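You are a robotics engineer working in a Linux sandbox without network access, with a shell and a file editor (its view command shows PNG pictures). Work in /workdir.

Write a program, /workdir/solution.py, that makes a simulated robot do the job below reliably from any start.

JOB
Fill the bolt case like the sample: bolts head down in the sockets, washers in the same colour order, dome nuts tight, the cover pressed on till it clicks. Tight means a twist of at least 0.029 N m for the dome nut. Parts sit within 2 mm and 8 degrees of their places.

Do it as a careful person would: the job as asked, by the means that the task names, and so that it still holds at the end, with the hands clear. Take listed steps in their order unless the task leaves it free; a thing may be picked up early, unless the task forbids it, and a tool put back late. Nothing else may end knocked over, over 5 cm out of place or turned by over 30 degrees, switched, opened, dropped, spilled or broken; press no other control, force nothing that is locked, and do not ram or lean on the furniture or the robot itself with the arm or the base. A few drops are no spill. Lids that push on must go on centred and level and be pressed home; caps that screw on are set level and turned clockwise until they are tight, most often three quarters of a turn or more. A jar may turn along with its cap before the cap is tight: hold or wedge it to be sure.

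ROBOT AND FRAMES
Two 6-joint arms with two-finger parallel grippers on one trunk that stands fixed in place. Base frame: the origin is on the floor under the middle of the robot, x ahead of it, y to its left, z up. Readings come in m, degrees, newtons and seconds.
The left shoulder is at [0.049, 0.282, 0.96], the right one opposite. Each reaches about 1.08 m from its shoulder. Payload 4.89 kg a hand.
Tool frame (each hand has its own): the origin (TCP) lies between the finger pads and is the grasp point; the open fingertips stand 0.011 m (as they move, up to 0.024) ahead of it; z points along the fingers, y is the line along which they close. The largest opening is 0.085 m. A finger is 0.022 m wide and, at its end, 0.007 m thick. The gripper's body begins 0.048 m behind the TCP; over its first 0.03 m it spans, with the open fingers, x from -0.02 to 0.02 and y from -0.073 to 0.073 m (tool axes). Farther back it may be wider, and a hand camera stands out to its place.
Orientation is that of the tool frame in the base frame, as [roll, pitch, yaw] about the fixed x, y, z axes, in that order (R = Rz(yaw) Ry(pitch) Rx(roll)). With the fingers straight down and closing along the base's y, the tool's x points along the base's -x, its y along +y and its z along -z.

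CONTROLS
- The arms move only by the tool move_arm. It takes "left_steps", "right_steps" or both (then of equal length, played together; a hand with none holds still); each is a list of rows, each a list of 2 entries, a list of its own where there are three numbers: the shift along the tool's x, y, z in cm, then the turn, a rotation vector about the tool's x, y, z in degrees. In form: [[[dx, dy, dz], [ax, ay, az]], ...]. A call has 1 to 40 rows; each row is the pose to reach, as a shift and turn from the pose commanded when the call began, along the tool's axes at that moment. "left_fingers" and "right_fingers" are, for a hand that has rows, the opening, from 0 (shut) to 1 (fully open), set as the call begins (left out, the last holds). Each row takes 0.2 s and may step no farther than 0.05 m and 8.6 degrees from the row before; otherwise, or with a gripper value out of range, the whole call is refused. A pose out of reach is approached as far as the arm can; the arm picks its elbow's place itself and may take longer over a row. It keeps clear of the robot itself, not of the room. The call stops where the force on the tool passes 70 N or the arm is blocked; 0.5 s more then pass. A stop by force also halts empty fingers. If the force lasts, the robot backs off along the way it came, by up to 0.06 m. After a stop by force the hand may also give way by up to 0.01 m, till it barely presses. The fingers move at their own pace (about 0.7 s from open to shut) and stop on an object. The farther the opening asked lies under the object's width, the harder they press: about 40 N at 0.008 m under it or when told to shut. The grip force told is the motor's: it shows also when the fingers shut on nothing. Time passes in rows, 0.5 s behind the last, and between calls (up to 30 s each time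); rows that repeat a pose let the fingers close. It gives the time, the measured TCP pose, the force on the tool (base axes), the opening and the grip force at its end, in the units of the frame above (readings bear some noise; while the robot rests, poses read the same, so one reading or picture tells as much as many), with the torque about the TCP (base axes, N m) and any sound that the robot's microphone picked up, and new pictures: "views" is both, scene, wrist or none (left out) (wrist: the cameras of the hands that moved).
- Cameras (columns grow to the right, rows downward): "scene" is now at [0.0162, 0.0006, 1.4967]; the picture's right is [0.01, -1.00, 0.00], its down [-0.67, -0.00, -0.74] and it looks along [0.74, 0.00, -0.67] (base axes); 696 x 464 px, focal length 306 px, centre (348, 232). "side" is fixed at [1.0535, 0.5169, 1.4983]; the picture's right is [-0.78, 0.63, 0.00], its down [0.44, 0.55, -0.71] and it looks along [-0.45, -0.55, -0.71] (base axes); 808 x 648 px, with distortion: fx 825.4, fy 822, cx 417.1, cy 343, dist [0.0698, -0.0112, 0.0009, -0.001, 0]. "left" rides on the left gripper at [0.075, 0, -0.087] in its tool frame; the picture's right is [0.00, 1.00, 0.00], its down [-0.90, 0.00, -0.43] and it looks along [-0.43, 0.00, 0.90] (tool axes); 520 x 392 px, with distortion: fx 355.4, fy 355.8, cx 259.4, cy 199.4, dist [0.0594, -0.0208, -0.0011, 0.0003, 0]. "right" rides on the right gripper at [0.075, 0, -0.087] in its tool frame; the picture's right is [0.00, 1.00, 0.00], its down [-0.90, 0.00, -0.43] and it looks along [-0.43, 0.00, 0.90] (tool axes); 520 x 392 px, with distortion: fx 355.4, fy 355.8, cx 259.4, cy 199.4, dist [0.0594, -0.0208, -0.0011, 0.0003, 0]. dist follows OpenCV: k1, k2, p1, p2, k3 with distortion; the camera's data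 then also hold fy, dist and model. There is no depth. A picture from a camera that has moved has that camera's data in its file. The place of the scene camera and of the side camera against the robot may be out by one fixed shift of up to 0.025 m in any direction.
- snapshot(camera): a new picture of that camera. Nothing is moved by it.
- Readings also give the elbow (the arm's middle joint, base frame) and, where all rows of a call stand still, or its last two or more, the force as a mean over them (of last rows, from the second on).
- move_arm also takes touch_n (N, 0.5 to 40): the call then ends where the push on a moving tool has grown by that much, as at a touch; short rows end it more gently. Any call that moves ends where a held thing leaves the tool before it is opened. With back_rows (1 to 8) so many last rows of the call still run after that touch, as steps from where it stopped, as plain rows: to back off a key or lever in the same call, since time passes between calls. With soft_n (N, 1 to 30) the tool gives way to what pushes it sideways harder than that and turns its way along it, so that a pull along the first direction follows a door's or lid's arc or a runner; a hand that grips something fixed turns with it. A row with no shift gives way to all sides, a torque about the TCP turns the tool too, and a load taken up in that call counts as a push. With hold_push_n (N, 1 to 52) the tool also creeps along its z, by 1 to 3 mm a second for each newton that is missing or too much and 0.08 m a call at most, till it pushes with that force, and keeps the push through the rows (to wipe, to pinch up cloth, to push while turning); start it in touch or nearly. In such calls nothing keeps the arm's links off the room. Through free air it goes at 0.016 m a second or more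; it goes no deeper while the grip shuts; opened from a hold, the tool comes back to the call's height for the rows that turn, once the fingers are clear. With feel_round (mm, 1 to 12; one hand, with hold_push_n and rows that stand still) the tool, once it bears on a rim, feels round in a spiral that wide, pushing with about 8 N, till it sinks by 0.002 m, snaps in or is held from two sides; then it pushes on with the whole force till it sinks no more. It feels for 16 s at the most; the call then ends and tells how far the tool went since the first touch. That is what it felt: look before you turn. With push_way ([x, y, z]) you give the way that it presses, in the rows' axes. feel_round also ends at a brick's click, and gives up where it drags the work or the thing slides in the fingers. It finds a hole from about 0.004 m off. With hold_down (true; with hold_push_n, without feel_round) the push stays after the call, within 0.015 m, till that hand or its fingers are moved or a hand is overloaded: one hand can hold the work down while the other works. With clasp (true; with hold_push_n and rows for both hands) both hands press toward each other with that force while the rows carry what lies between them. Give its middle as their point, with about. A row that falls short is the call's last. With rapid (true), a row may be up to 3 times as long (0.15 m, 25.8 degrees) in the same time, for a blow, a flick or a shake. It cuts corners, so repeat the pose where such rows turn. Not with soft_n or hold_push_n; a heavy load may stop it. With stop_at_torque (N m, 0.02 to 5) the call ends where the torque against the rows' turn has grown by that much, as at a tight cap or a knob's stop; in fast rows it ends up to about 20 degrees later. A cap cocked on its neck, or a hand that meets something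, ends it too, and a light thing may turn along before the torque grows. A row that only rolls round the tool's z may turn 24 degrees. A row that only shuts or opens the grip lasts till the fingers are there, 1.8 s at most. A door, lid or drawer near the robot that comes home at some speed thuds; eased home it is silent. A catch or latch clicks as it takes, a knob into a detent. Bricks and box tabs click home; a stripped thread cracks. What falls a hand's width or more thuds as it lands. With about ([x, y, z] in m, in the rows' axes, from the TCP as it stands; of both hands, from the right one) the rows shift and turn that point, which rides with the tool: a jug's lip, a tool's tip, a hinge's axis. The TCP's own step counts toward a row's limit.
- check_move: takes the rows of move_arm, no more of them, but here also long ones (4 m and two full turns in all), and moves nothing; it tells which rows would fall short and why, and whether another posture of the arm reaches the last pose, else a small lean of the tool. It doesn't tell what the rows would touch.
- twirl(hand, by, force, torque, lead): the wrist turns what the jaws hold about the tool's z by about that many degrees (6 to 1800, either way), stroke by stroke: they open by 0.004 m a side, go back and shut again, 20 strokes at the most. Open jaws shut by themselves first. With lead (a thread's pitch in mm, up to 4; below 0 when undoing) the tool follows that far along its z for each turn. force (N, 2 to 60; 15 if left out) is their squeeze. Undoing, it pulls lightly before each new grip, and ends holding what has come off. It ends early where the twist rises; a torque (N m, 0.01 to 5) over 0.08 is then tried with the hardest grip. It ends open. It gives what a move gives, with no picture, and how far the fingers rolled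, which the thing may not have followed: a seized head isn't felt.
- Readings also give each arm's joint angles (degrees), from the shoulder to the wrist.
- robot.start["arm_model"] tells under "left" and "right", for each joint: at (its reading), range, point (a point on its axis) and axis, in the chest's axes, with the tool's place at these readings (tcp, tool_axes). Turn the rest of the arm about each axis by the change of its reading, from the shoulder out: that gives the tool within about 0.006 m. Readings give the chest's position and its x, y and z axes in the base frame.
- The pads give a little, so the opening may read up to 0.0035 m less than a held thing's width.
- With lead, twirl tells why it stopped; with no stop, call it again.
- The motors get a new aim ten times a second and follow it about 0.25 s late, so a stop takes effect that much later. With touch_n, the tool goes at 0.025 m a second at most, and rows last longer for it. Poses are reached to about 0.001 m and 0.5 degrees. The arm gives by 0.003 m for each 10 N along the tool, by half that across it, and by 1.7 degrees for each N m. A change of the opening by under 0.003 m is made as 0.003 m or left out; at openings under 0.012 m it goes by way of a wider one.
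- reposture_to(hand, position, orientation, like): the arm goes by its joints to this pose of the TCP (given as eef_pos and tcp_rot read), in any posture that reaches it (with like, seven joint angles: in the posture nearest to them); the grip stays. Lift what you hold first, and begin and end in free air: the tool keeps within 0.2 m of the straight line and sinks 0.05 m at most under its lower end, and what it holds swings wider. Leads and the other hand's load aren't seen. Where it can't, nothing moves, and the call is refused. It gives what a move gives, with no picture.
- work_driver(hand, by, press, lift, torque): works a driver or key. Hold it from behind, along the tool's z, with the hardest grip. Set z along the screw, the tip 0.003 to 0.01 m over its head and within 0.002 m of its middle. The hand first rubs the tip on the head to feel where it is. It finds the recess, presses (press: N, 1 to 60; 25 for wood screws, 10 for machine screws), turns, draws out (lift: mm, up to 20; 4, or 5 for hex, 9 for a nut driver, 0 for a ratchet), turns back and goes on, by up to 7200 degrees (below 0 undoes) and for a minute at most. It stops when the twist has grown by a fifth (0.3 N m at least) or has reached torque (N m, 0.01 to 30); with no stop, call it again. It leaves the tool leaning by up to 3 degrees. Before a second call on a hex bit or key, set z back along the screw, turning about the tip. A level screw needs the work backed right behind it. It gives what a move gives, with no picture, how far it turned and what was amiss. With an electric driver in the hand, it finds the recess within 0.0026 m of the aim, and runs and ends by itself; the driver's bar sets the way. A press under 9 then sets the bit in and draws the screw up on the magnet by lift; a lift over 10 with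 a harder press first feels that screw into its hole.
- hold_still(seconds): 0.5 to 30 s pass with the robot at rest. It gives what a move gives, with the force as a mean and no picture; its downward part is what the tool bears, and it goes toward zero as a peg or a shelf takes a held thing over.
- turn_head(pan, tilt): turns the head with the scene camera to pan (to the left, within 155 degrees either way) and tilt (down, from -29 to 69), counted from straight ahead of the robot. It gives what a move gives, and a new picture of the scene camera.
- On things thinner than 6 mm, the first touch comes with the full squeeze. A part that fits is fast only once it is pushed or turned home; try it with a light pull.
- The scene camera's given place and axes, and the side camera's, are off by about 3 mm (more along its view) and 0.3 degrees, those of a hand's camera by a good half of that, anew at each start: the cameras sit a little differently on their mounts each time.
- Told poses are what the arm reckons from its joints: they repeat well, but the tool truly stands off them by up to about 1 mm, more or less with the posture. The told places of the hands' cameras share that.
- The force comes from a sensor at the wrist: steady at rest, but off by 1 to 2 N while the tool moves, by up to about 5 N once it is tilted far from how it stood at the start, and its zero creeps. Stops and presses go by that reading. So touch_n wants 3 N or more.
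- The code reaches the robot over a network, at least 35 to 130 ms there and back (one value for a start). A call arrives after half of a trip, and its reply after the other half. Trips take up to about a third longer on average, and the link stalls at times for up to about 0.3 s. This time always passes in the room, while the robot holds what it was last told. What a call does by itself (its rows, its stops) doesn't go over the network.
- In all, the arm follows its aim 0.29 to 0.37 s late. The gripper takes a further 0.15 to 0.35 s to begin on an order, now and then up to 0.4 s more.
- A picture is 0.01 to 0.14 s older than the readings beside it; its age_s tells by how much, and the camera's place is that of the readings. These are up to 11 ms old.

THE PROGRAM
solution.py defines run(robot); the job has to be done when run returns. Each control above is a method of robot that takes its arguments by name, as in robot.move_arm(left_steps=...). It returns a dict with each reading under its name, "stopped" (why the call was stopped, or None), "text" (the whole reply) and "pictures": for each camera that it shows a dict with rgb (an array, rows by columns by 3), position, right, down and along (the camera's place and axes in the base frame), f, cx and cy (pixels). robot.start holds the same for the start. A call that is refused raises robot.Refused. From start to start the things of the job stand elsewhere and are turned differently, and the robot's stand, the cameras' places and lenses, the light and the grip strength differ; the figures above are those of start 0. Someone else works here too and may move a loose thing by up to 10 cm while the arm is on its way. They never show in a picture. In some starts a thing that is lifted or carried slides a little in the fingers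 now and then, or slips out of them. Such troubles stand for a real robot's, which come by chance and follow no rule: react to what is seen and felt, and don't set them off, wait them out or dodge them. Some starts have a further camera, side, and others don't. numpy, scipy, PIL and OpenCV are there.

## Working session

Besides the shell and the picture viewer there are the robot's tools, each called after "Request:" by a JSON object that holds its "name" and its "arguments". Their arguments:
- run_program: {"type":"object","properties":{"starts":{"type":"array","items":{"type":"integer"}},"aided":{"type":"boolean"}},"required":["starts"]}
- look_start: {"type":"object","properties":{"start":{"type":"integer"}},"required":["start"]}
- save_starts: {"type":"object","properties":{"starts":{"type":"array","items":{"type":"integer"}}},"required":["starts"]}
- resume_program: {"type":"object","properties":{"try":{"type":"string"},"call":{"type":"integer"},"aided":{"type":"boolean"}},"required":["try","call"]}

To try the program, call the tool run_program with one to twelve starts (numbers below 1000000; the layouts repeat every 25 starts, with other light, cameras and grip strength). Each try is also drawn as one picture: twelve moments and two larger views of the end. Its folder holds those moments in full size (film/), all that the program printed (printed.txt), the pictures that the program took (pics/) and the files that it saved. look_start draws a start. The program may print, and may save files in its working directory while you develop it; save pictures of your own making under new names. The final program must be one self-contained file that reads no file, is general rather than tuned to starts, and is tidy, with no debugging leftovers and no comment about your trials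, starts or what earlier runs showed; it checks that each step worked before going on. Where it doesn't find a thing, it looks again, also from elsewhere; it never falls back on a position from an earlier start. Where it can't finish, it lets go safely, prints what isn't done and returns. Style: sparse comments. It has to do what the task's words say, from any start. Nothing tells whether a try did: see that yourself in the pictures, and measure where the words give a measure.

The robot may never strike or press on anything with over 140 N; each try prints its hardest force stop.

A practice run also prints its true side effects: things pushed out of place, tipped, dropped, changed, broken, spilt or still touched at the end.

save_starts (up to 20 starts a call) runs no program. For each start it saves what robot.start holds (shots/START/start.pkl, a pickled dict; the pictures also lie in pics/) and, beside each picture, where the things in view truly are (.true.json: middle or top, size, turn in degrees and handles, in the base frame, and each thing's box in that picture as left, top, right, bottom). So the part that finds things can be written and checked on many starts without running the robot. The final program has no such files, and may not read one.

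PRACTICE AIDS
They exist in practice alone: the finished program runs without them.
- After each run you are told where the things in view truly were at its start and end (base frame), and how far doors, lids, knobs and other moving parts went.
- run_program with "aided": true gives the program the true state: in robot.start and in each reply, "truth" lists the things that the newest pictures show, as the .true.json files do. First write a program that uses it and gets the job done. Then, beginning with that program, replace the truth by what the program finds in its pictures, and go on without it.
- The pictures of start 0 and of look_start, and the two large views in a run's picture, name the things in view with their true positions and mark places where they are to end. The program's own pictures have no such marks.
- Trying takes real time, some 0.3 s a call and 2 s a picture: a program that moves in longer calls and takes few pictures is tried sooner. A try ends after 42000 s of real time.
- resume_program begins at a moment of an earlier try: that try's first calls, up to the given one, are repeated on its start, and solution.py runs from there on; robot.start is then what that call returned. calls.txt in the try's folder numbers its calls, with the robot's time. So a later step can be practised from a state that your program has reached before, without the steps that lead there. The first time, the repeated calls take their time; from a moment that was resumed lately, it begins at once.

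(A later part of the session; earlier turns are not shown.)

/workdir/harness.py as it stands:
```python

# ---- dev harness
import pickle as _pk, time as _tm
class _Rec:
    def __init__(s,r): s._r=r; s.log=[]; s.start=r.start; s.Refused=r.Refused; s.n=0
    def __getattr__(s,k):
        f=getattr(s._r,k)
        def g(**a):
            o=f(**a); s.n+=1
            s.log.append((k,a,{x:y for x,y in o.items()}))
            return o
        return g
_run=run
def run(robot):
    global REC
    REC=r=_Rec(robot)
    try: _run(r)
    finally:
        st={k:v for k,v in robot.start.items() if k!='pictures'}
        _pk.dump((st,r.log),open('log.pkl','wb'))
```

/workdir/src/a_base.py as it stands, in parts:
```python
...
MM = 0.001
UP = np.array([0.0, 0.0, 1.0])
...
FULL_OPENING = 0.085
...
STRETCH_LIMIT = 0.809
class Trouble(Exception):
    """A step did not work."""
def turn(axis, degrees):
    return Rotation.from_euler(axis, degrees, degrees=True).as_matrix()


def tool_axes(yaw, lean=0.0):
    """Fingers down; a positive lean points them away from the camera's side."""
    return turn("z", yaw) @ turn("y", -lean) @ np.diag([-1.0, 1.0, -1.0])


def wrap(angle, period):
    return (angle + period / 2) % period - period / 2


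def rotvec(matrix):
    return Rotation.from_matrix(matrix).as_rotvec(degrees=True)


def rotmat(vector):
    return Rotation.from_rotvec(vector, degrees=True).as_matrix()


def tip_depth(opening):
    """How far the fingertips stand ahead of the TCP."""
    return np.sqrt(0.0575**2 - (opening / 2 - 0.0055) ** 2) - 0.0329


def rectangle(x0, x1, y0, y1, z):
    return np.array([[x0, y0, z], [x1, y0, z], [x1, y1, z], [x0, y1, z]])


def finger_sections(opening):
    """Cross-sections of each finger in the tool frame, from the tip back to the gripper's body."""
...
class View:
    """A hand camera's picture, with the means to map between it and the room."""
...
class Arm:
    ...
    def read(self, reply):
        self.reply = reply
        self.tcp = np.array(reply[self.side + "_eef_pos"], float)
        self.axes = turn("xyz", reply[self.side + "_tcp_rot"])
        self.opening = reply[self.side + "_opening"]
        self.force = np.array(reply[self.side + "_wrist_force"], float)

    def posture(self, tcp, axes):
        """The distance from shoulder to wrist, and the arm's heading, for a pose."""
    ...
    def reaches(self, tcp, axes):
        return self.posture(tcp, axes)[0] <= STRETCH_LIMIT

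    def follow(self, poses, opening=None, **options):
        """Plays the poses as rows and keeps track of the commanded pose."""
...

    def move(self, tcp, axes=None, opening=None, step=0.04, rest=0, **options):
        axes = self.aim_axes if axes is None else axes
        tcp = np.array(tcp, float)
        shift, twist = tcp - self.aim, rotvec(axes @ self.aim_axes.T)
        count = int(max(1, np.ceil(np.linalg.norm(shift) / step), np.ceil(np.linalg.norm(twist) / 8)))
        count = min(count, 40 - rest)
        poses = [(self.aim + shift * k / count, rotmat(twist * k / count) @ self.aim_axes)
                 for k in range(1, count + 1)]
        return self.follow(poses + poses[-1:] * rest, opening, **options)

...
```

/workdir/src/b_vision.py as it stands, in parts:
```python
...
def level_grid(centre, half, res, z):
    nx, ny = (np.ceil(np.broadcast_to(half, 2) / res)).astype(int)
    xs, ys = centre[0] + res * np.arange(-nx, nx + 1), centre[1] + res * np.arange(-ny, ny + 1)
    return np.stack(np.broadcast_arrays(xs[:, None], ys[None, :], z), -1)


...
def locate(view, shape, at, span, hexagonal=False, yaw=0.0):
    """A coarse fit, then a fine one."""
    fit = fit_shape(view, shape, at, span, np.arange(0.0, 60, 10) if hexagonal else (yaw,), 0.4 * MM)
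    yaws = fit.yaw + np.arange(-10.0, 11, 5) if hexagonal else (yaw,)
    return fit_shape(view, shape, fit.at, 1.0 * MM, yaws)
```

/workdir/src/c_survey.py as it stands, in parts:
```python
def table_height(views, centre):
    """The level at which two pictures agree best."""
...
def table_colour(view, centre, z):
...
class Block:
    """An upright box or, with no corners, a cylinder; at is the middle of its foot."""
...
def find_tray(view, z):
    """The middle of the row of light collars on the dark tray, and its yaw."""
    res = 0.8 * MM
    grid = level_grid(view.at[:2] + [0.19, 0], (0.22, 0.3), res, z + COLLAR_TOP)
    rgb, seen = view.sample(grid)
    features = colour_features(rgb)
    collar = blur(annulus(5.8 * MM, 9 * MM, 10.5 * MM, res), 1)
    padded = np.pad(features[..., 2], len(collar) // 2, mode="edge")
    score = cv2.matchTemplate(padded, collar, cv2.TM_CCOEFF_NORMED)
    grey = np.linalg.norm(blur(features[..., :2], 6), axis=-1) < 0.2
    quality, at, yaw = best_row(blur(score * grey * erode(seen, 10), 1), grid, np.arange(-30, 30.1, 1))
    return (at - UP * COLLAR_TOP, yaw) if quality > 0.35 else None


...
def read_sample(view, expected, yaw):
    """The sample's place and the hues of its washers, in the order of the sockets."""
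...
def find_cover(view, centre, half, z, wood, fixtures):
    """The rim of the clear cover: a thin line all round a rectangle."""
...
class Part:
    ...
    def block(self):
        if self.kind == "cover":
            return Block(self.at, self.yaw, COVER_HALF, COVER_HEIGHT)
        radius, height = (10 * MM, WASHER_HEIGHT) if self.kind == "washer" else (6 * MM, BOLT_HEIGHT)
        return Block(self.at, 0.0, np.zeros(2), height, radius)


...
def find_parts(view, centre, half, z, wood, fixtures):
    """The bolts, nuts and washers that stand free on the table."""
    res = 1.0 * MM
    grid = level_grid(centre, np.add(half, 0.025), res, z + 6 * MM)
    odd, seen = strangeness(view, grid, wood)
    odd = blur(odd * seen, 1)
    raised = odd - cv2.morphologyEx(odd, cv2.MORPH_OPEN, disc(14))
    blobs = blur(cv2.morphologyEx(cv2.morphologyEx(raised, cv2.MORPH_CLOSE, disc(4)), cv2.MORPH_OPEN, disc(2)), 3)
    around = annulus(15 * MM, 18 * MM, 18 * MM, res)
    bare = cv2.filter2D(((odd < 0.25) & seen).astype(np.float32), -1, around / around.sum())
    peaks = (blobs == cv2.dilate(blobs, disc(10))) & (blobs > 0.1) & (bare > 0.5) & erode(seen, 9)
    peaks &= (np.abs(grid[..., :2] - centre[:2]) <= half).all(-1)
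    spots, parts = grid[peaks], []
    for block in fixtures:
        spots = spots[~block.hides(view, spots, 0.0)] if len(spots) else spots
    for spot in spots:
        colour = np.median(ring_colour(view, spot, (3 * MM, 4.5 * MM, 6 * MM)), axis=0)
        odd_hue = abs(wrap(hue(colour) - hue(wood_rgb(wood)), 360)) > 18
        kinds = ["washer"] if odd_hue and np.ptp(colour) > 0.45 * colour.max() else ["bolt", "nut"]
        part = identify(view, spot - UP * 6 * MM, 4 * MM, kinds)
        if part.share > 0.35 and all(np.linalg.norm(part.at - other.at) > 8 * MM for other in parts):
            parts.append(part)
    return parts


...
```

```bash
cd /workdir; python3 - <<'E'
s=open('src/a_base.py').read()
a=s.index('    def move(self, tcp'); s=s[:a]+'''    def move(self, tcp, axes=None, opening=None, step=0.03, rest=0, **options):
        end = (np.array(tcp, float), self.aim_axes if axes is None else axes)
        return self.follow(between((self.aim, self.aim_axes), end, step) + [end] * rest, opening, **options)

    def set_fingers(self, opening, **options):
        return self.move(self.aim, opening=opening, rest=4, **options)

    def within_reach(self, tcp, axes):
        """The pose, leaned outward about the fingertips as far as is needed to reach it."""
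        tips = tcp + axes[:, 2] * 0.02
        across = np.cross(tips - self.base, UP)
        for lean in range(0, 40, 2):
            leaned = rotmat(lean * across / np.linalg.norm(across)) @ axes
            if self.reaches(tips - leaned[:, 2] * 0.02, leaned):
                return tips - leaned[:, 2] * 0.02, leaned
        raise Trouble(f"the {self.side} arm can't reach {np.round(tcp, 2)}")

    def travel(self, tcp, axes, height, opening=None, **options):
        """Up to the height, across, and down to the pose."""
        start, end = (self.aim, self.aim_axes), (np.array(tcp, float), axes)
        corners = [self.within_reach(p + UP * max(height - p[2], 0), a) for p, a in (start, end)]
        poses = []
        for a, b in itertools.pairwise([start, *corners, end]):
            if np.linalg.norm(a[0] - b[0]) > MM or np.linalg.norm(rotvec(a[1] @ b[1].T)) > 0.5:
                poses += between(a, b, 0.035) + [b]
        poses += [end]
        while True:
            near = itertools.takewhile(lambda p: np.linalg.norm(rotvec(p[1] @ self.aim_axes.T)) < 160, poses[:40])
            count = len(list(near))
            if count == len(poses):
                self.follow(poses, opening, **options)
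            else:
                self.follow(poses[:count], opening)
            poses = poses[count:]
            if self.reply["stopped"]:
                raise Trouble(f"the {self.side} arm was stopped: {self.reply['stopped']}")
            if not poses:
                return

    def view(self):
        return View(self.reply["pictures"][self.side], self.tcp, self.opening, self.mount)
'''
s=s.replace('''def tip_depth''','''def yaw_of(axes):
    return np.degrees(np.arctan2(-axes[0, 1], axes[1, 1]))


def between(start, end, step):
    """Evenly spaced poses up to end; the yaw never passes behind the wrist."""
    (p0, a0), (p1, a1) = start, end
    yaw0, yaw1 = yaw_of(a0), yaw_of(a1)
    tilt = rotvec(turn("z", -yaw1) @ a1 @ a0.T @ turn("z", yaw0))
    angle = np.hypot(yaw1 - yaw0, np.linalg.norm(tilt))
    count = int(np.ceil(max(1, np.linalg.norm(p1 - p0) / step, angle / 7.5)))
    return [(p0 + (p1 - p0) * t, turn("z", yaw0 + (yaw1 - yaw0) * t) @ rotmat(tilt * t) @ turn("z", -yaw0) @ a0)
            for t in np.arange(1, count + 1) / count]


def tip_depth''')
open('src/a_base.py','w').write(s)
s=open('src/c_survey.py').read()
s=s.replace("if part.share > 0.35 and","if part.share > (0.45 if part.kind == \"washer\" else 0.58) and")
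s=s.replace('''    return (at - UP * COLLAR_TOP, yaw) if quality > 0.35 else None
''','''    if quality < 0.3:
        return None
    return fit_tray(view, at - UP * COLLAR_TOP, yaw)


def fit_tray(view, at, yaw, span=3 * MM):
    """The tray's place and yaw from its four collars; their spacing gives the distance."""
    for _ in range(2):
        along = turn("z", yaw)[:, 1]
        fits = [locate(view, SOCKET, at + along * y + UP * COLLAR_TOP, span, yaw=yaw) for y in SOCKET_YS]
        if min(fit.share for fit in fits) < 0.4:
            return None
        spots = np.array([fit.at for fit in fits])
        along = SOCKET_YS @ spots / (SOCKET_YS @ SOCKET_YS)
        at = view.at + (spots.mean(0) - view.at) / np.linalg.norm(along) - UP * COLLAR_TOP
        yaw = np.degrees(np.arctan2(-along[0], along[1]))
    return at, yaw
''')
open('src/c_survey.py','w').write(s)
E
cat > src/d_plan.py <<'E'


# By kind: the width between the pads, the opening before the grip, the fingertips' height over the part's foot
GRIPS = {"bolt": (6 * MM, 20 * MM, 6 * MM), "washer": (20 * MM, 30 * MM, 1.2 * MM),
         "nut": (10 * MM, 20 * MM, 1.5 * MM), "cover": (50 * MM, 66 * MM, 16 * MM)}
LOOK_RISE = 40 * MM


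def grip_pose(kind, at, yaw, lean):
    """The pose that holds an upright part whose foot is at; leaning, it sits nearer the lower corner."""
    width, _, height = GRIPS[kind]
    axes = tool_axes(yaw, lean)
    aside = 0.0 if kind == "cover" else np.clip(lean * 0.4, -5, 5) * MM
    sine = np.sin(np.radians(lean))
    edge = at + UP * (height + 11 * MM * abs(sine) - aside * sine)
    return edge - axes @ [aside, 0, tip_depth(width)], axes


def hand_points(opening):
    """Points on the outside of the fingers, the gripper's body and its camera, in the tool frame."""
    lumps = [pair for sections in finger_sections(opening) for pair in itertools.pairwise(sections)]
    lumps.append([rectangle(0.045, 0.1, -0.03, 0.03, z) for z in (-0.068, -0.12)])
    lumps.append([rectangle(-0.038, 0.038, -0.038, 0.038, z) for z in (-0.062, -0.1)])
    points = []
    for low, high in lumps:
        for corners in np.linspace(low, high, 4):
            points += [np.linspace(corners[k - 1], corners[k], 4, endpoint=False) for k in range(4)]
    return np.vstack(points)


def clearance(pose, opening_points, blocks):
    points = pose[0] + opening_points @ pose[1].T
    near = [block for block in blocks if np.linalg.norm(block.at[:2] - pose[0][:2]) < 0.12 + block.half.max()]
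    return min([block.distance(points).min() for block in near], default=1.0)


def pose_costs(arm, kind, at, yaws, lean, blocks, rise=LOOK_RISE):
    """For each yaw, how awkward it is to hold a part there; infinite where it can't be done."""
    points, costs = hand_points(GRIPS[kind][1]), []
    for yaw in yaws:
        tcp, axes = grip_pose(kind, at, yaw, lean)
        stretch, heading = arm.posture(tcp + UP * rise, axes)
        if stretch > STRETCH_LIMIT or abs(yaw - heading) > 135 or abs(yaw) > 170:
            costs.append(np.inf)
            continue
        room = min(clearance((tcp + UP * up, axes), points, blocks) for up in (0, rise / 2))
        tight = max(0, 1 - room / (9 * MM))
        costs.append(np.inf if room < 1.5 * MM else abs(yaw - heading) / 15 + 30 * tight**2)
    return np.array(costs)


@dataclass
class Plan:
    cost: float
    arm: Arm
    lean: float
    pick_yaw: float
    place_yaw: float


def plan_carry(arm, part, goal, goal_yaw, blocks, leans):
    """The best way for an arm to take a part and set it down upright at the goal."""
    if part.kind == "cover":
        picks = part.yaw + 90 + np.arange(-360, 181, 180)
        places = goal_yaw + np.array([-90, 90])
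    else:
        step = 60 if part.kind == "nut" else 15
        picks = wrap(part.yaw + 30, step) + np.arange(-180, 181, step)
        places = wrap(goal_yaw + 30, 15) + np.arange(-180, 181, 15)
    apart = places[None, :] - picks[:, None]
    pairing = np.abs(apart) / 60
    if part.kind == "bolt" and goal_yaw is not None:
        pairing[np.abs(wrap(part.yaw + apart - goal_yaw, 60)) > 1] = np.inf
    best = Plan(np.inf, arm, 0, 0, 0)
    for lean in leans:
        if abs(lean) < best.cost:
            costs = pose_costs(arm, part.kind, part.at, picks, lean, blocks)[:, None] + pairing + abs(lean)
            if np.isfinite(costs).any():
                costs = costs + pose_costs(arm, part.kind, goal, places, lean, blocks, 25 * MM)
            i, j = np.unravel_index(costs.argmin(), costs.shape)
            if costs[i, j] < best.cost:
                best = Plan(costs[i, j], arm, lean, picks[i], places[j])
    return best
E
cat > src/e_job.py <<'E'


TRAVEL_HEIGHT = 0.118
# Places to look at, from the tray; the later ones are used only while something is missing
SURVEY = {"right": [(-0.12, -0.12), (-0.01, -0.17), (-0.12, 0.0), (0.07, -0.19), (-0.06, -0.26), (-0.17, -0.1)],
          "left": [(-0.12, 0.19), (-0.01, 0.22), (-0.12, 0.36), (-0.01, 0.38), (0.07, 0.22), (-0.17, 0.1)]}


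class Job:
    def __init__(self, robot):
        self.robot = robot
        self.arms = [Arm(robot, "right"), Arm(robot, "left")]
        self.out = set(self.arms)
        self.parts = []

    # Moving about

    def park(self, arm):
        if arm in self.out:
            home = arm.base + [0.48, 0, 0.1]
            arm.travel(home, tool_axes(0), min(home[2], arm.aim[2] + 0.12))
            self.out.discard(arm)

    def call(self, arm):
        for other in self.arms:
            if other is not arm:
                self.park(other)
        self.out.add(arm)

    def go(self, arm, tcp, axes, opening=None, look=False):
        self.call(arm)
        arm.travel(tcp, axes, self.table + TRAVEL_HEIGHT, opening, views="wrist" if look else "none")
        return arm.view() if look else None

    def look_at(self, arm, target, distance, yaw=0.0, lean=0.0):
        """A picture with the open hand pointing at the target, leaned outward as far as its reach needs."""
        across = np.cross(target - arm.base, UP)
        for outward in range(0, 46, 3):
            axes = rotmat(outward * across / np.linalg.norm(across)) @ tool_axes(yaw, lean)
            tcp = target - axes[:, 2] * distance
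            tcp[2] = max(tcp[2], self.table + 0.095)
            if arm.reaches(tcp, axes):
                return self.go(arm, tcp, axes, FULL_OPENING, look=True)
        raise Trouble(f"the {arm.side} arm can't get a view of {np.round(target, 2)}")

    def from_tray(self, x, y):
        return self.tray + turn("z", self.tray_yaw) @ [x, y, 0]

    def fixtures(self):
        return [Block(self.tray, self.tray_yaw, np.array([34, 110]) * MM, 8 * MM),
                Block(self.tray, self.tray_yaw, np.array([26, 85]) * MM, 13 * MM),
                Block(self.sample, self.tray_yaw, np.array([28, 90]) * MM, 68 * MM)]

    def blocks(self, but=None):
        return self.fixtures() + [part.block() for part in self.parts if part is not but]

    # Finding things

    def find_case(self):
        for arm, ys in zip(self.arms * 2, [(-0.07, 0.04), (0.2, 0.09), (-0.25, -0.16), (0.0, 0.1)]):
            self.call(arm)
            views = []
            for y in ys:
                arm.travel(arm.base * [0, 0, 1] + [0.68, y, 0.11], tool_axes(0, 10), 0.0, FULL_OPENING,
                           views="wrist")
                views.append(arm.view())
            z = table_height(views, (0.82, np.mean(ys)))
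            for view in views:
                if found := find_tray(view, z):
                    self.tray, self.tray_yaw = found
                    self.table = self.tray[2]
                    arm.wood = table_colour(view, self.tray, self.table)
                    self.sample = self.from_tray(SAMPLE_BEHIND, 0)
                    return
        raise Trouble("the tray was not found")

    def read_colours(self):
        """The hues of the sample's washers, socket by socket."""
        arms = sorted(self.arms, key=lambda arm: np.linalg.norm(arm.base - self.tray))
        for distance, arm in itertools.product((0.17, 0.13, 0.22), arms):
            view = self.look_at(arm, self.from_tray(0.04, 0), distance)
            if found := read_sample(view, self.sample, self.tray_yaw):
                gaps = [abs(wrap(a - b, 360)) for a, b in itertools.combinations(found[1], 2)]
                if min(gaps) > 15:
                    self.sample, self.hues = found
                    return
        raise Trouble("the sample's colours could not be read")

    def note(self, part):
        """Takes a sighting into the list of loose parts; the nearest view counts."""
        for old in list(self.parts):
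            both_covers = old.kind == part.kind == "cover"
            if both_covers or (np.linalg.norm(old.at[:2] - part.at[:2]) < 10 * MM and "cover" not in (
                    old.kind, part.kind)):
                self.parts.remove(old)
        self.parts.append(part)

    def scan(self, arm, x, y):
        target = self.from_tray(x, y)
        view = self.look_at(arm, target, 0.2, lean=6)
        arm.wood = table_colour(view, self.from_tray(-0.02, y), self.table)
        centre, half = self.from_tray(0, y), (0.2, 0.25)
        for part in find_parts(view, centre, half, self.table, arm.wood, self.fixtures()):
            self.note(part)
        if fit := find_cover(view, centre, half, self.table, arm.wood, self.fixtures()):
            if fit.share > 0.5:
                self.note(Part("cover", fit.at, fit.yaw, fit.share, 0.0))

    def free_spot(self, near, room):
        """The nearest bare place on the table."""
        spots = level_grid(near, 0.12, 10 * MM, self.table).reshape(-1, 3)
        local = (spots - self.tray) @ turn("z", self.tray_yaw)
        spots = spots[(np.abs(local[:, 0] + 0.02) < 0.11) & (np.abs(local[:, 1] - 0.05) < 0.28)]
        gaps = np.min([block.distance(spots) for block in self.blocks()], axis=0)
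        return spots[np.argmin(np.linalg.norm(spots - near, axis=1) + 10 * np.maximum(room - gaps, 0))]

    def calibrate(self, arm):
        """Feels the table's height, then finds how the hand's camera sits from pictures all round."""
        spot = self.free_spot(self.from_tray(-0.08, arm.sign * 0.17), 0.04)
        heading = arm.posture(spot, tool_axes(0))[1]
        tcp = spot + UP * tip_depth(0.02)
        self.go(arm, tcp + UP * 12 * MM, tool_axes(heading), 0.02)
        if not arm.move(tcp - UP * 10 * MM, step=3 * MM, touch_n=3)["stopped"]:
            raise Trouble("the table was not felt")
        arm.table = arm.tcp[2] - tip_depth(arm.opening)
        spot[2] = arm.table
        views = [self.look_at(arm, spot, distance, heading + yaw, lean) for yaw, lean, distance in
                 [(-110, 0, 0.1), (-55, 0, 0.1), (0, 0, 0.1), (0, 18, 0.11), (0, 0, 0.17), (55, 0, 0.1),
                  (110, 0, 0.1)]]
        arm.wood = table_colour(views[4], spot, arm.table)
        arm.mount, mismatch = calibrate(views, spot, arm.table, arm.wood)
        print(arm.side, "table", arm.table, "mount", arm.mount * 1000, mismatch)
        view = self.look_at(arm, self.tray, 0.1, arm.posture(self.tray, tool_axes(0))[1] / 2)
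        arm.tray, arm.tray_yaw = fit_tray(view, self.tray, self.tray_yaw, 6 * MM)
        print("  tray", arm.tray, arm.tray_yaw)

    def survey(self):
        self.find_case()
        self.read_colours()
        print(self.tray, self.tray_yaw, self.sample, self.hues)
        for arm in self.arms:
            for x, y in SURVEY[arm.side][:2]:
                self.scan(arm, x, y)
            self.calibrate(arm)
        for p in self.parts:
            print(p)
E
cat > exp.py <<'E'
def run(robot):
    np.set_printoptions(suppress=True,precision=4,linewidth=170)
    job=Job(robot); job.survey()
E
cat > mk.sh <<'E'
cat src/*.py exp.py harness.py > solution.py
E
sh mk.sh
```

```text
(no output)
```

Request:
{"name": "run_program", "arguments": {"starts": [0,17]}}

```text
start 0: the program ran to its end; ended at 113 s after 29 calls; force stops 0; side effects: none; picture: runs/007_start0/film.png
truly, at the start (base frame, m): short plate bolt middle [0.772, 0.265, 0.808], turned 87.0 degrees; blue trim washer middle [0.706, 0.177, 0.803], turned 92.0 degrees; short plate bolt middle [0.742, -0.201, 0.808], turned 65.0 degrees; red trim washer middle [0.768, 0.203, 0.803], turned 68.0 degrees; short plate bolt middle [0.817, 0.252, 0.808], turned -137.0 degrees; purple trim washer middle [0.736, 0.255, 0.803], turned -92.0 degrees; short plate bolt middle [0.705, 0.217, 0.808], turned 70.0 degrees; green trim washer middle [0.811, 0.146, 0.803], turned 136.0 degrees; dome nut middle [0.778, -0.147, 0.806], turned -98.0 degrees; dome nut middle [0.867, -0.206, 0.806], turned 45.0 degrees; dome nut middle [0.912, -0.23, 0.806], turned 61.0 degrees; dome nut middle [0.782, -0.201, 0.806], turned 43.0 degrees; clear case cover middle [0.716, 0.051, 0.817], turned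 -86.0 degrees; bolt case tray middle [0.8, -0.005, 0.81], turned -90.0 degrees; finished sample middle [0.895, -0.005, 0.834], turned -90.0 degrees
truly, at the end (base frame, m): short plate bolt middle [0.772, 0.265, 0.808], turned 87.0 degrees; blue trim washer middle [0.706, 0.177, 0.803], turned 92.0 degrees; short plate bolt middle [0.742, -0.201, 0.808], turned 65.0 degrees; red trim washer middle [0.768, 0.203, 0.803], turned 68.0 degrees; short plate bolt middle [0.817, 0.252, 0.808], turned -137.0 degrees; purple trim washer middle [0.736, 0.255, 0.803], turned -92.0 degrees; short plate bolt middle [0.705, 0.217, 0.808], turned 70.0 degrees; green trim washer middle [0.811, 0.146, 0.803], turned 136.0 degrees; dome nut middle [0.778, -0.147, 0.806], turned -98.0 degrees; dome nut middle [0.867, -0.206, 0.806], turned 45.0 degrees; dome nut middle [0.912, -0.23, 0.806], turned 61.0 degrees; dome nut middle [0.782, -0.201, 0.806], turned 43.0 degrees; clear case cover middle [0.716, 0.051, 0.817], turned -86.0 degrees; bolt case tray middle [0.8, -0.005, 0.81], turned -90.0 degrees; finished sample middle [0.895, -0.005, 0.834], turned -90.0 degrees; parcel scale tare button middle [0.969, 0.075, 0.819], slid to -0.0 (shut 0.0, open 0.002)
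truly, parts that move: parcel scale tare button slides from 0 (shut) to 2 (open) mm: -0 at the start, -0 to -0 on the way, -0 at the end
84), np.float64(-135.41908376136422)]
right table 0.799976357408134 mount [-0.4725  0.657   0.4702 -0.8506  4.1524  2.5819] 0.06790322283014259
  tray [ 0.7997 -0.0048  0.8005] 0.0714205956379239
left table 0.798976357408134 mount [-0.1255  0.162  -1.2512  1.043   0.596  -0.5331] 0.11535907006073795
  tray [ 0.7995 -0.0051  0.7983] -0.05458215737421276
Part(kind='nut', at=array([ 0.7405, -0.2023,  0.8003]), yaw=np.float64(4.83264584094286), share=np.float32(0.9149876), range=np.float64(0.28421933462032517), hue=0.0)
Part(kind='nut', at=array([ 0.7772, -0.1488,  0.8003]), yaw=np.float64(21.204333771020174), share=np.float32(0.75592875), range=np.float64(0.29391077613137), hue=0.0)
Part(kind='nut', at=array([ 0.7815, -0.2022,  0.8003]), yaw=np.float64(45.625910460948944), share=np.float32(0.78341496), range=np.float64(0.29501311942467), hue=0.0)
Part(kind='nut', at=array([ 0.8665, -0.2074,  0.8003]), yaw=np.float64(48.98958116769791), share=np.float32(0.7002623), range=np.float64(0.3331939317003937), hue=0.0)
Part(kind='nut', at=array([ 0.9118, -0.232 ,  0.8003]), yaw=np.float64(-0.7316476851701736), share=np.float32(0.7311916), range=np.float64(0.36282857697192045), hue=0.0)
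Part(kind='cover', at=array([0.7153, 0.0506, 0.8003]), yaw=np.float64(4.324663534760475), share=np.float32(0.7254669), range=0.0, hue=0.0)
Part(kind='washer', at=array([0.7058, 0.1772, 0.8003]), yaw=0.0, share=np.float32(0.8400677), range=np.float64(0.28087654883325436), hue=np.float64(-138.93311077418298))
Part(kind='nut', at=array([0.7054, 0.2164, 0.8003]), yaw=np.float64(9.52144309412688), share=np.float32(0.9261301), range=np.float64(0.278566518485338), hue=0.0)
Part(kind='washer', at=array([0.7354, 0.2543, 0.8003]), yaw=0.0, share=np.float32(0.8428436), range=np.float64(0.28554167006342185), hue=np.float64(-85.73036904739449))
Part(kind='washer', at=array([0.7675, 0.2025, 0.8003]), yaw=0.0, share=np.float32(0.7464952), range=np.float64(0.29040292497298903), hue=np.float64(0.5195627278108198))
Part(kind='bolt', at=array([0.7718, 0.2641, 0.8003]), yaw=np.float64(28.1621072627604), share=np.float32(0.8768995), range=np.float64(0.2959639244892309), hue=0.0)
Part(kind='washer', at=array([0.8095, 0.1467, 0.8003]), yaw=0.0, share=np.float32(0.7774864), range=np.float64(0.31223502669482395), hue=np.float64(146.9017981908368))
Part(kind='bolt', at=array([0.816 , 0.2518, 0.8003]), yaw=np.float64(41.16761326789856), share=np.float32(0.8671401), range=np.float64(0.31028817093591304), hue=0.0)

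start 17: the program ran to its end; ended at 123 s after 31 calls; force stops 0; side effects: none; picture: runs/007_start17/film.png
truly, at the start (base frame, m): short plate bolt middle [0.896, 0.433, 0.808], turned -64.0 degrees; blue trim washer middle [0.934, 0.37, 0.803], turned -179.0 degrees; short plate bolt middle [1.003, 0.212, 0.808], turned -118.0 degrees; red trim washer middle [0.818, 0.25, 0.803], turned -108.0 degrees; short plate bolt middle [0.967, 0.285, 0.808], turned -158.0 degrees; purple trim washer middle [0.887, 0.307, 0.803], turned 67.0 degrees; short plate bolt middle [0.776, 0.255, 0.808], turned 141.0 degrees; green trim washer middle [0.897, 0.247, 0.803], turned 70.0 degrees; dome nut middle [0.927, -0.042, 0.806], turned 51.0 degrees; dome nut middle [0.847, -0.039, 0.806], turned 10.0 degrees; dome nut middle [0.83, -0.079, 0.806], turned 124.0 degrees; dome nut middle [0.979, -0.031, 0.806], turned 53.0 degrees; clear case cover middle [0.818, 0.08, 0.817], turned -92.0 degrees
truly, at the end (base frame, m): short plate bolt middle [0.896, 0.433, 0.808], turned -64.0 degrees; blue trim washer middle [0.934, 0.37, 0.803], turned -179.0 degrees; red trim washer middle [0.818, 0.25, 0.803], turned -108.0 degrees; short plate bolt middle [0.967, 0.285, 0.808], turned -158.0 degrees; purple trim washer middle [0.887, 0.307, 0.803], turned 67.0 degrees; short plate bolt middle [0.776, 0.255, 0.808], turned 141.0 degrees; green trim washer middle [0.897, 0.247, 0.803], turned 70.0 degrees; dome nut middle [0.927, -0.042, 0.806], turned 51.0 degrees; dome nut middle [0.847, -0.039, 0.806], turned 10.0 degrees; dome nut middle [0.83, -0.079, 0.806], turned 124.0 degrees; dome nut middle [0.979, -0.031, 0.806], turned 53.0 degrees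; clear case cover middle [0.818, 0.08, 0.817], turned -92.0 degrees; bolt case tray middle [0.9, 0.095, 0.81], turned -90.0 degrees; finished sample middle [0.995, 0.095, 0.834], turned -90.0 degrees; parcel scale tare button middle [1.069, 0.175, 0.819], slid to -0.0 (shut 0.0, open 0.002); packing slip middle [1.085, 0.055, 0.8], turned -87.0 degrees
truly, parts that move: parcel scale tare button slides from 0 (shut) to 2 (open) mm: -0 at the start, -0 to -0 on the way, -0 at the end
loat64(-136.62717419188323)]
right table 0.7996724542649871 mount [-4.8728 -1.1525  2.0379  6.1648  4.8982  2.9713] 0.3862570396488121
  tray [0.9043 0.0971 0.7987] -0.06232054865555594
left table 0.7989724542649871 mount [ 0.3319  0.953  -1.1471 -0.0819 -0.6727  0.3348] 0.07213341033245163
  tray [0.8991 0.0944 0.7988] -0.0381378192201896
Part(kind='nut', at=array([ 0.9277, -0.0404,  0.8003]), yaw=np.float64(49.39898498356342), share=np.float32(0.5869378), range=np.float64(0.376276206563467), hue=0.0)
Part(kind='cover', at=array([0.8194, 0.0813, 0.8003]), yaw=np.float64(-2.23712220788002), share=np.float32(0.65229136), range=0.0, hue=0.0)
Part(kind='bolt', at=array([ 0.8306, -0.0782,  0.8003]), yaw=np.float64(3.0161000788211823), share=np.float32(0.69951737), range=np.float64(0.28044670177302444), hue=0.0)
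Part(kind='nut', at=array([ 0.8468, -0.0385,  0.8003]), yaw=np.float64(10.284800194203854), share=np.float32(0.62100935), range=np.float64(0.28563250417640396), hue=0.0)
Part(kind='nut', at=array([ 0.9798, -0.0293,  0.8003]), yaw=np.float64(-5.494144447147846), share=np.float32(0.58194333), range=np.float64(0.3410915419485897), hue=0.0)
Part(kind='bolt', at=array([0.7744, 0.2535, 0.8003]), yaw=np.float64(20.698582772165537), share=np.float32(0.85905236), range=np.float64(0.2964745979121197), hue=0.0)
Part(kind='washer', at=array([0.8175, 0.249 , 0.8003]), yaw=0.0, share=np.float32(0.6996828), range=np.float64(0.2874593066849524), hue=np.float64(0.3802212429373908))
Part(kind='washer', at=array([0.8852, 0.3056, 0.8003]), yaw=0.0, share=np.float32(0.7995922), range=np.float64(0.29541070568315725), hue=np.float64(-87.9589049886529))
Part(kind='bolt', at=array([0.8949, 0.4302, 0.8003]), yaw=np.float64(-4.359360113739967), share=np.float32(0.8463666), range=np.float64(0.31966308113878694), hue=0.0)
Part(kind='washer', at=array([0.895 , 0.2465, 0.8003]), yaw=0.0, share=np.float32(0.82480097), range=np.float64(0.3067578520679238), hue=np.float64(143.52983909283776))
Part(kind='washer', at=array([0.931 , 0.3681, 0.8003]), yaw=0.0, share=np.float32(0.81433725), range=np.float64(0.31805415345397536), hue=np.float64(-138.77470538045938))
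Part(kind='bolt', at=array([0.9645, 0.2836, 0.8003]), yaw=np.float64(13.534446842968464), share=np.float32(0.7819812), range=np.float64(0.33234584747307316), hue=0.0)
Part(kind='bolt', at=array([1.0006, 0.2117, 0.8003]), yaw=np.float64(52.91354477405548), share=np.float32(0.8290638), range=np.float64(0.3669267539097312), hue=0.0)
```

```bash
cd /workdir && ls && wc -l src/*.py && cat src/a_base.py
```

```text
ba0.py
ba1.py
corr0_left.pkl
corr0_right.pkl
dev.py
exp.py
harness.py
lib0.py
mk.sh
mont.py
pics
runs
shots
solution.py
src
start0
summ.py
t1.py
t2.py
v
vis0.py
z0.py
z1.py
  212 src/a_base.py
  153 src/b_vision.py
  260 src/c_survey.py
   83 src/d_plan.py
  146 src/e_job.py
  854 total
"""Fills the bolt case like the sample: bolts, washers, dome nuts, cover."""
import itertools
from dataclasses import dataclass

import cv2
import numpy as np
from scipy.spatial.transform import Rotation

MM = 0.001
UP = np.array([0.0, 0.0, 1.0])

# The robot
CAMERA_AT = np.array([0.075, 0.0, -0.087])
CAMERA_AXES = Rotation.from_euler("xyz", [-25.5, 0, 90], degrees=True).as_matrix()
FULL_OPENING = 0.085
TOOL_LENGTH, WRIST_SIDE, WRIST_AHEAD = 0.2423, 0.1337, 0.1
STRETCH_LIMIT = 0.809


class Trouble(Exception):
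    """A step did not work."""


def turn(axis, degrees):
    return Rotation.from_euler(axis, degrees, degrees=True).as_matrix()


def tool_axes(yaw, lean=0.0):
    """Fingers down; a positive lean points them away from the camera's side."""
    return turn("z", yaw) @ turn("y", -lean) @ np.diag([-1.0, 1.0, -1.0])


def wrap(angle, period):
    return (angle + period / 2) % period - period / 2


def rotvec(matrix):
    return Rotation.from_matrix(matrix).as_rotvec(degrees=True)


def rotmat(vector):
    return Rotation.from_rotvec(vector, degrees=True).as_matrix()


def yaw_of(axes):
    return np.degrees(np.arctan2(-axes[0, 1], axes[1, 1]))


def between(start, end, step):
    """Evenly spaced poses up to end; the yaw never passes behind the wrist."""
    (p0, a0), (p1, a1) = start, end
    yaw0, yaw1 = yaw_of(a0), yaw_of(a1)
    tilt = rotvec(turn("z", -yaw1) @ a1 @ a0.T @ turn("z", yaw0))
    angle = np.hypot(yaw1 - yaw0, np.linalg.norm(tilt))
    count = int(np.ceil(max(1, np.linalg.norm(p1 - p0) / step, angle / 7.5)))
    return [(p0 + (p1 - p0) * t, turn("z", yaw0 + (yaw1 - yaw0) * t) @ rotmat(tilt * t) @ turn("z", -yaw0) @ a0)
            for t in np.arange(1, count + 1) / count]


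def tip_depth(opening):
    """How far the fingertips stand ahead of the TCP."""
    return np.sqrt(0.0575**2 - (opening / 2 - 0.0055) ** 2) - 0.0329


def rectangle(x0, x1, y0, y1, z):
    return np.array([[x0, y0, z], [x1, y0, z], [x1, y1, z], [x0, y1, z]])


def finger_sections(opening):
    """Cross-sections of each finger in the tool frame, from the tip back to the gripper's body."""
    tip, gap = tip_depth(opening), opening / 2
    sections = [(0, 11, gap, gap + 7.5 * MM), (15, 11, gap, gap + 13 * MM), (37, 14, gap, gap + 21 * MM),
                (50, 20, gap, gap + 33 * MM), (88, 20, 0, 0.07)]
    return [[rectangle(-x * MM, x * MM, sign * y0, sign * y1, tip - h * MM) for h, x, y0, y1 in sections]
            for sign in (-1, 1)]


class View:
    """A hand camera's picture, with the means to map between it and the room."""

    def __init__(self, picture, tcp, opening, mount):
        u, _, vt = np.linalg.svd(np.array([picture["right"], picture["down"], picture["along"]]).T)
        self.told_axes = u @ vt
        self.tool = self.told_axes @ CAMERA_AXES.T
        self.tcp, self.opening = np.array(tcp), opening
        self.rgb = np.asarray(picture["rgb"])
        self.focal = np.array([picture["f"], picture.get("fy", picture["f"])])
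        self.centre = np.array([picture["cx"], picture["cy"]])
        self.dist = np.array(picture.get("dist", np.zeros(5)), float)
        self.set_mount(mount)

    def set_mount(self, mount):
        self.mount = mount
        self.at = self.tcp + self.tool @ (CAMERA_AT + mount[:3])
        self.axes = self.told_axes @ Rotation.from_rotvec(mount[3:6]).as_matrix()

    def project(self, points):
        q = (points - self.at) @ self.axes
        depth = np.maximum(q[..., 2], MM)
        x, y = q[..., 0] / depth, q[..., 1] / depth
        k1, k2, p1, p2, k3 = self.dist
        r = np.minimum(x * x + y * y, 1.5)
        gain = 1 + r * (k1 + r * (k2 + r * k3))
        u = x * gain + 2 * p1 * x * y + p2 * (r + 2 * x * x)
        v = y * gain + p1 * (r + 2 * y * y) + 2 * p2 * x * y
        return np.stack([u, v], -1) * self.focal + self.centre

    def cast(self, points, z):
        """Where the lines of sight through the points meet the level z."""
        ray = points - self.at
        return self.at[:2] + ray[..., :2] * ((z - self.at[2]) / ray[..., 2:])

    def clear_of_fingers(self, margin):
        hidden = np.zeros(self.rgb.shape[:2], np.uint8)
        for sections in finger_sections(self.opening):
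            for pair in zip(sections[:3], sections[1:4]):
                uv = self.project(self.tcp + np.vstack(pair) @ self.tool.T)
                cv2.fillConvexPoly(hidden, cv2.convexHull(np.round(uv).astype(np.int32)), 1)
        return 1 - cv2.dilate(hidden, np.ones((2 * margin + 1,) * 2, np.uint8))

    def sample(self, points, margin=3):
        """The colours at a grid of points, and which of them the picture shows."""
        uv = self.project(points).astype(np.float32)
        rgb = cv2.remap(self.rgb, uv, None, cv2.INTER_CUBIC, borderMode=cv2.BORDER_REPLICATE)
        return rgb, cv2.remap(self.clear_of_fingers(margin), uv, None, cv2.INTER_NEAREST) > 0


class Arm:
    def __init__(self, robot, side):
        self.robot, self.side = robot, side
        self.sign = 1 if side == "left" else -1
        start = robot.start
        self.base = np.array(start["chest position"]) + start["arm_model"][side]["point"][0]
        self.mount = np.zeros(6)
        self.read(start)
        self.aim, self.aim_axes = self.tcp, self.axes

    def read(self, reply):
        self.reply = reply
        self.tcp = np.array(reply[self.side + "_eef_pos"], float)
        self.axes = turn("xyz", reply[self.side + "_tcp_rot"])
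        self.opening = reply[self.side + "_opening"]
        self.force = np.array(reply[self.side + "_wrist_force"], float)

    def posture(self, tcp, axes):
        """The distance from shoulder to wrist, and the arm's heading, for a pose."""
        wrist = tcp - TOOL_LENGTH * axes[:, 2] - self.base
        heading = np.arctan2(wrist[1], wrist[0]) + self.sign * np.arcsin(WRIST_SIDE / np.hypot(*wrist[:2]))
        side = np.array([-np.sin(heading), np.cos(heading), 0.0])
        ahead = np.cross(axes[:, 2], side)
        wrist = wrist - WRIST_AHEAD * ahead / np.linalg.norm(ahead)
        return np.linalg.norm(wrist - side * (wrist @ side)), np.degrees(heading)

    def reaches(self, tcp, axes):
        return self.posture(tcp, axes)[0] <= STRETCH_LIMIT

    def follow(self, poses, opening=None, **options):
        """Plays the poses as rows and keeps track of the commanded pose."""
        rows = [[(self.aim_axes.T @ (p - self.aim) * 100).tolist(), rotvec(self.aim_axes.T @ axes).tolist()]
                for p, axes in poses]
        options[self.side + "_steps"] = rows
        if opening is not None:
            options[self.side + "_fingers"] = float(np.clip(opening / FULL_OPENING, 0, 1))
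        self.read(self.robot.move_arm(**options))
        aim, axes = poses[-1]
        miss, twist = self.tcp - aim, rotvec(self.axes @ axes.T)
        arrived = not self.reply["stopped"] and np.linalg.norm(miss) < 2 * MM and np.linalg.norm(twist) < 1
        share = 0.3 if arrived else 1.0
        self.aim, self.aim_axes = aim + share * miss, rotmat(share * twist) @ axes
        return self.reply

    def move(self, tcp, axes=None, opening=None, step=0.03, rest=0, **options):
        end = (np.array(tcp, float), self.aim_axes if axes is None else axes)
        return self.follow(between((self.aim, self.aim_axes), end, step) + [end] * rest, opening, **options)

    def set_fingers(self, opening, **options):
        return self.move(self.aim, opening=opening, rest=4, **options)

    def within_reach(self, tcp, axes):
        """The pose, leaned outward about the fingertips as far as is needed to reach it."""
        tips = tcp + axes[:, 2] * 0.02
        across = np.cross(tips - self.base, UP)
        for lean in range(0, 40, 2):
            leaned = rotmat(lean * across / np.linalg.norm(across)) @ axes
            if self.reaches(tips - leaned[:, 2] * 0.02, leaned):
                return tips - leaned[:, 2] * 0.02, leaned
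        raise Trouble(f"the {self.side} arm can't reach {np.round(tcp, 2)}")

    def travel(self, tcp, axes, height, opening=None, **options):
        """Up to the height, across, and down to the pose."""
        start, end = (self.aim, self.aim_axes), (np.array(tcp, float), axes)
        corners = [self.within_reach(p + UP * max(height - p[2], 0), a) for p, a in (start, end)]
        poses = []
        for a, b in itertools.pairwise([start, *corners, end]):
            if np.linalg.norm(a[0] - b[0]) > MM or np.linalg.norm(rotvec(a[1] @ b[1].T)) > 0.5:
                poses += between(a, b, 0.035) + [b]
        poses += [end]
        while True:
            near = itertools.takewhile(lambda p: np.linalg.norm(rotvec(p[1] @ self.aim_axes.T)) < 160, poses[:40])
            count = len(list(near))
            if count == len(poses):
                self.follow(poses, opening, **options)
            else:
                self.follow(poses[:count], opening)
            poses = poses[count:]
            if self.reply["stopped"]:
                raise Trouble(f"the {self.side} arm was stopped: {self.reply['stopped']}")
            if not poses:
                return

    def view(self):
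        return View(self.reply["pictures"][self.side], self.tcp, self.opening, self.mount)
```

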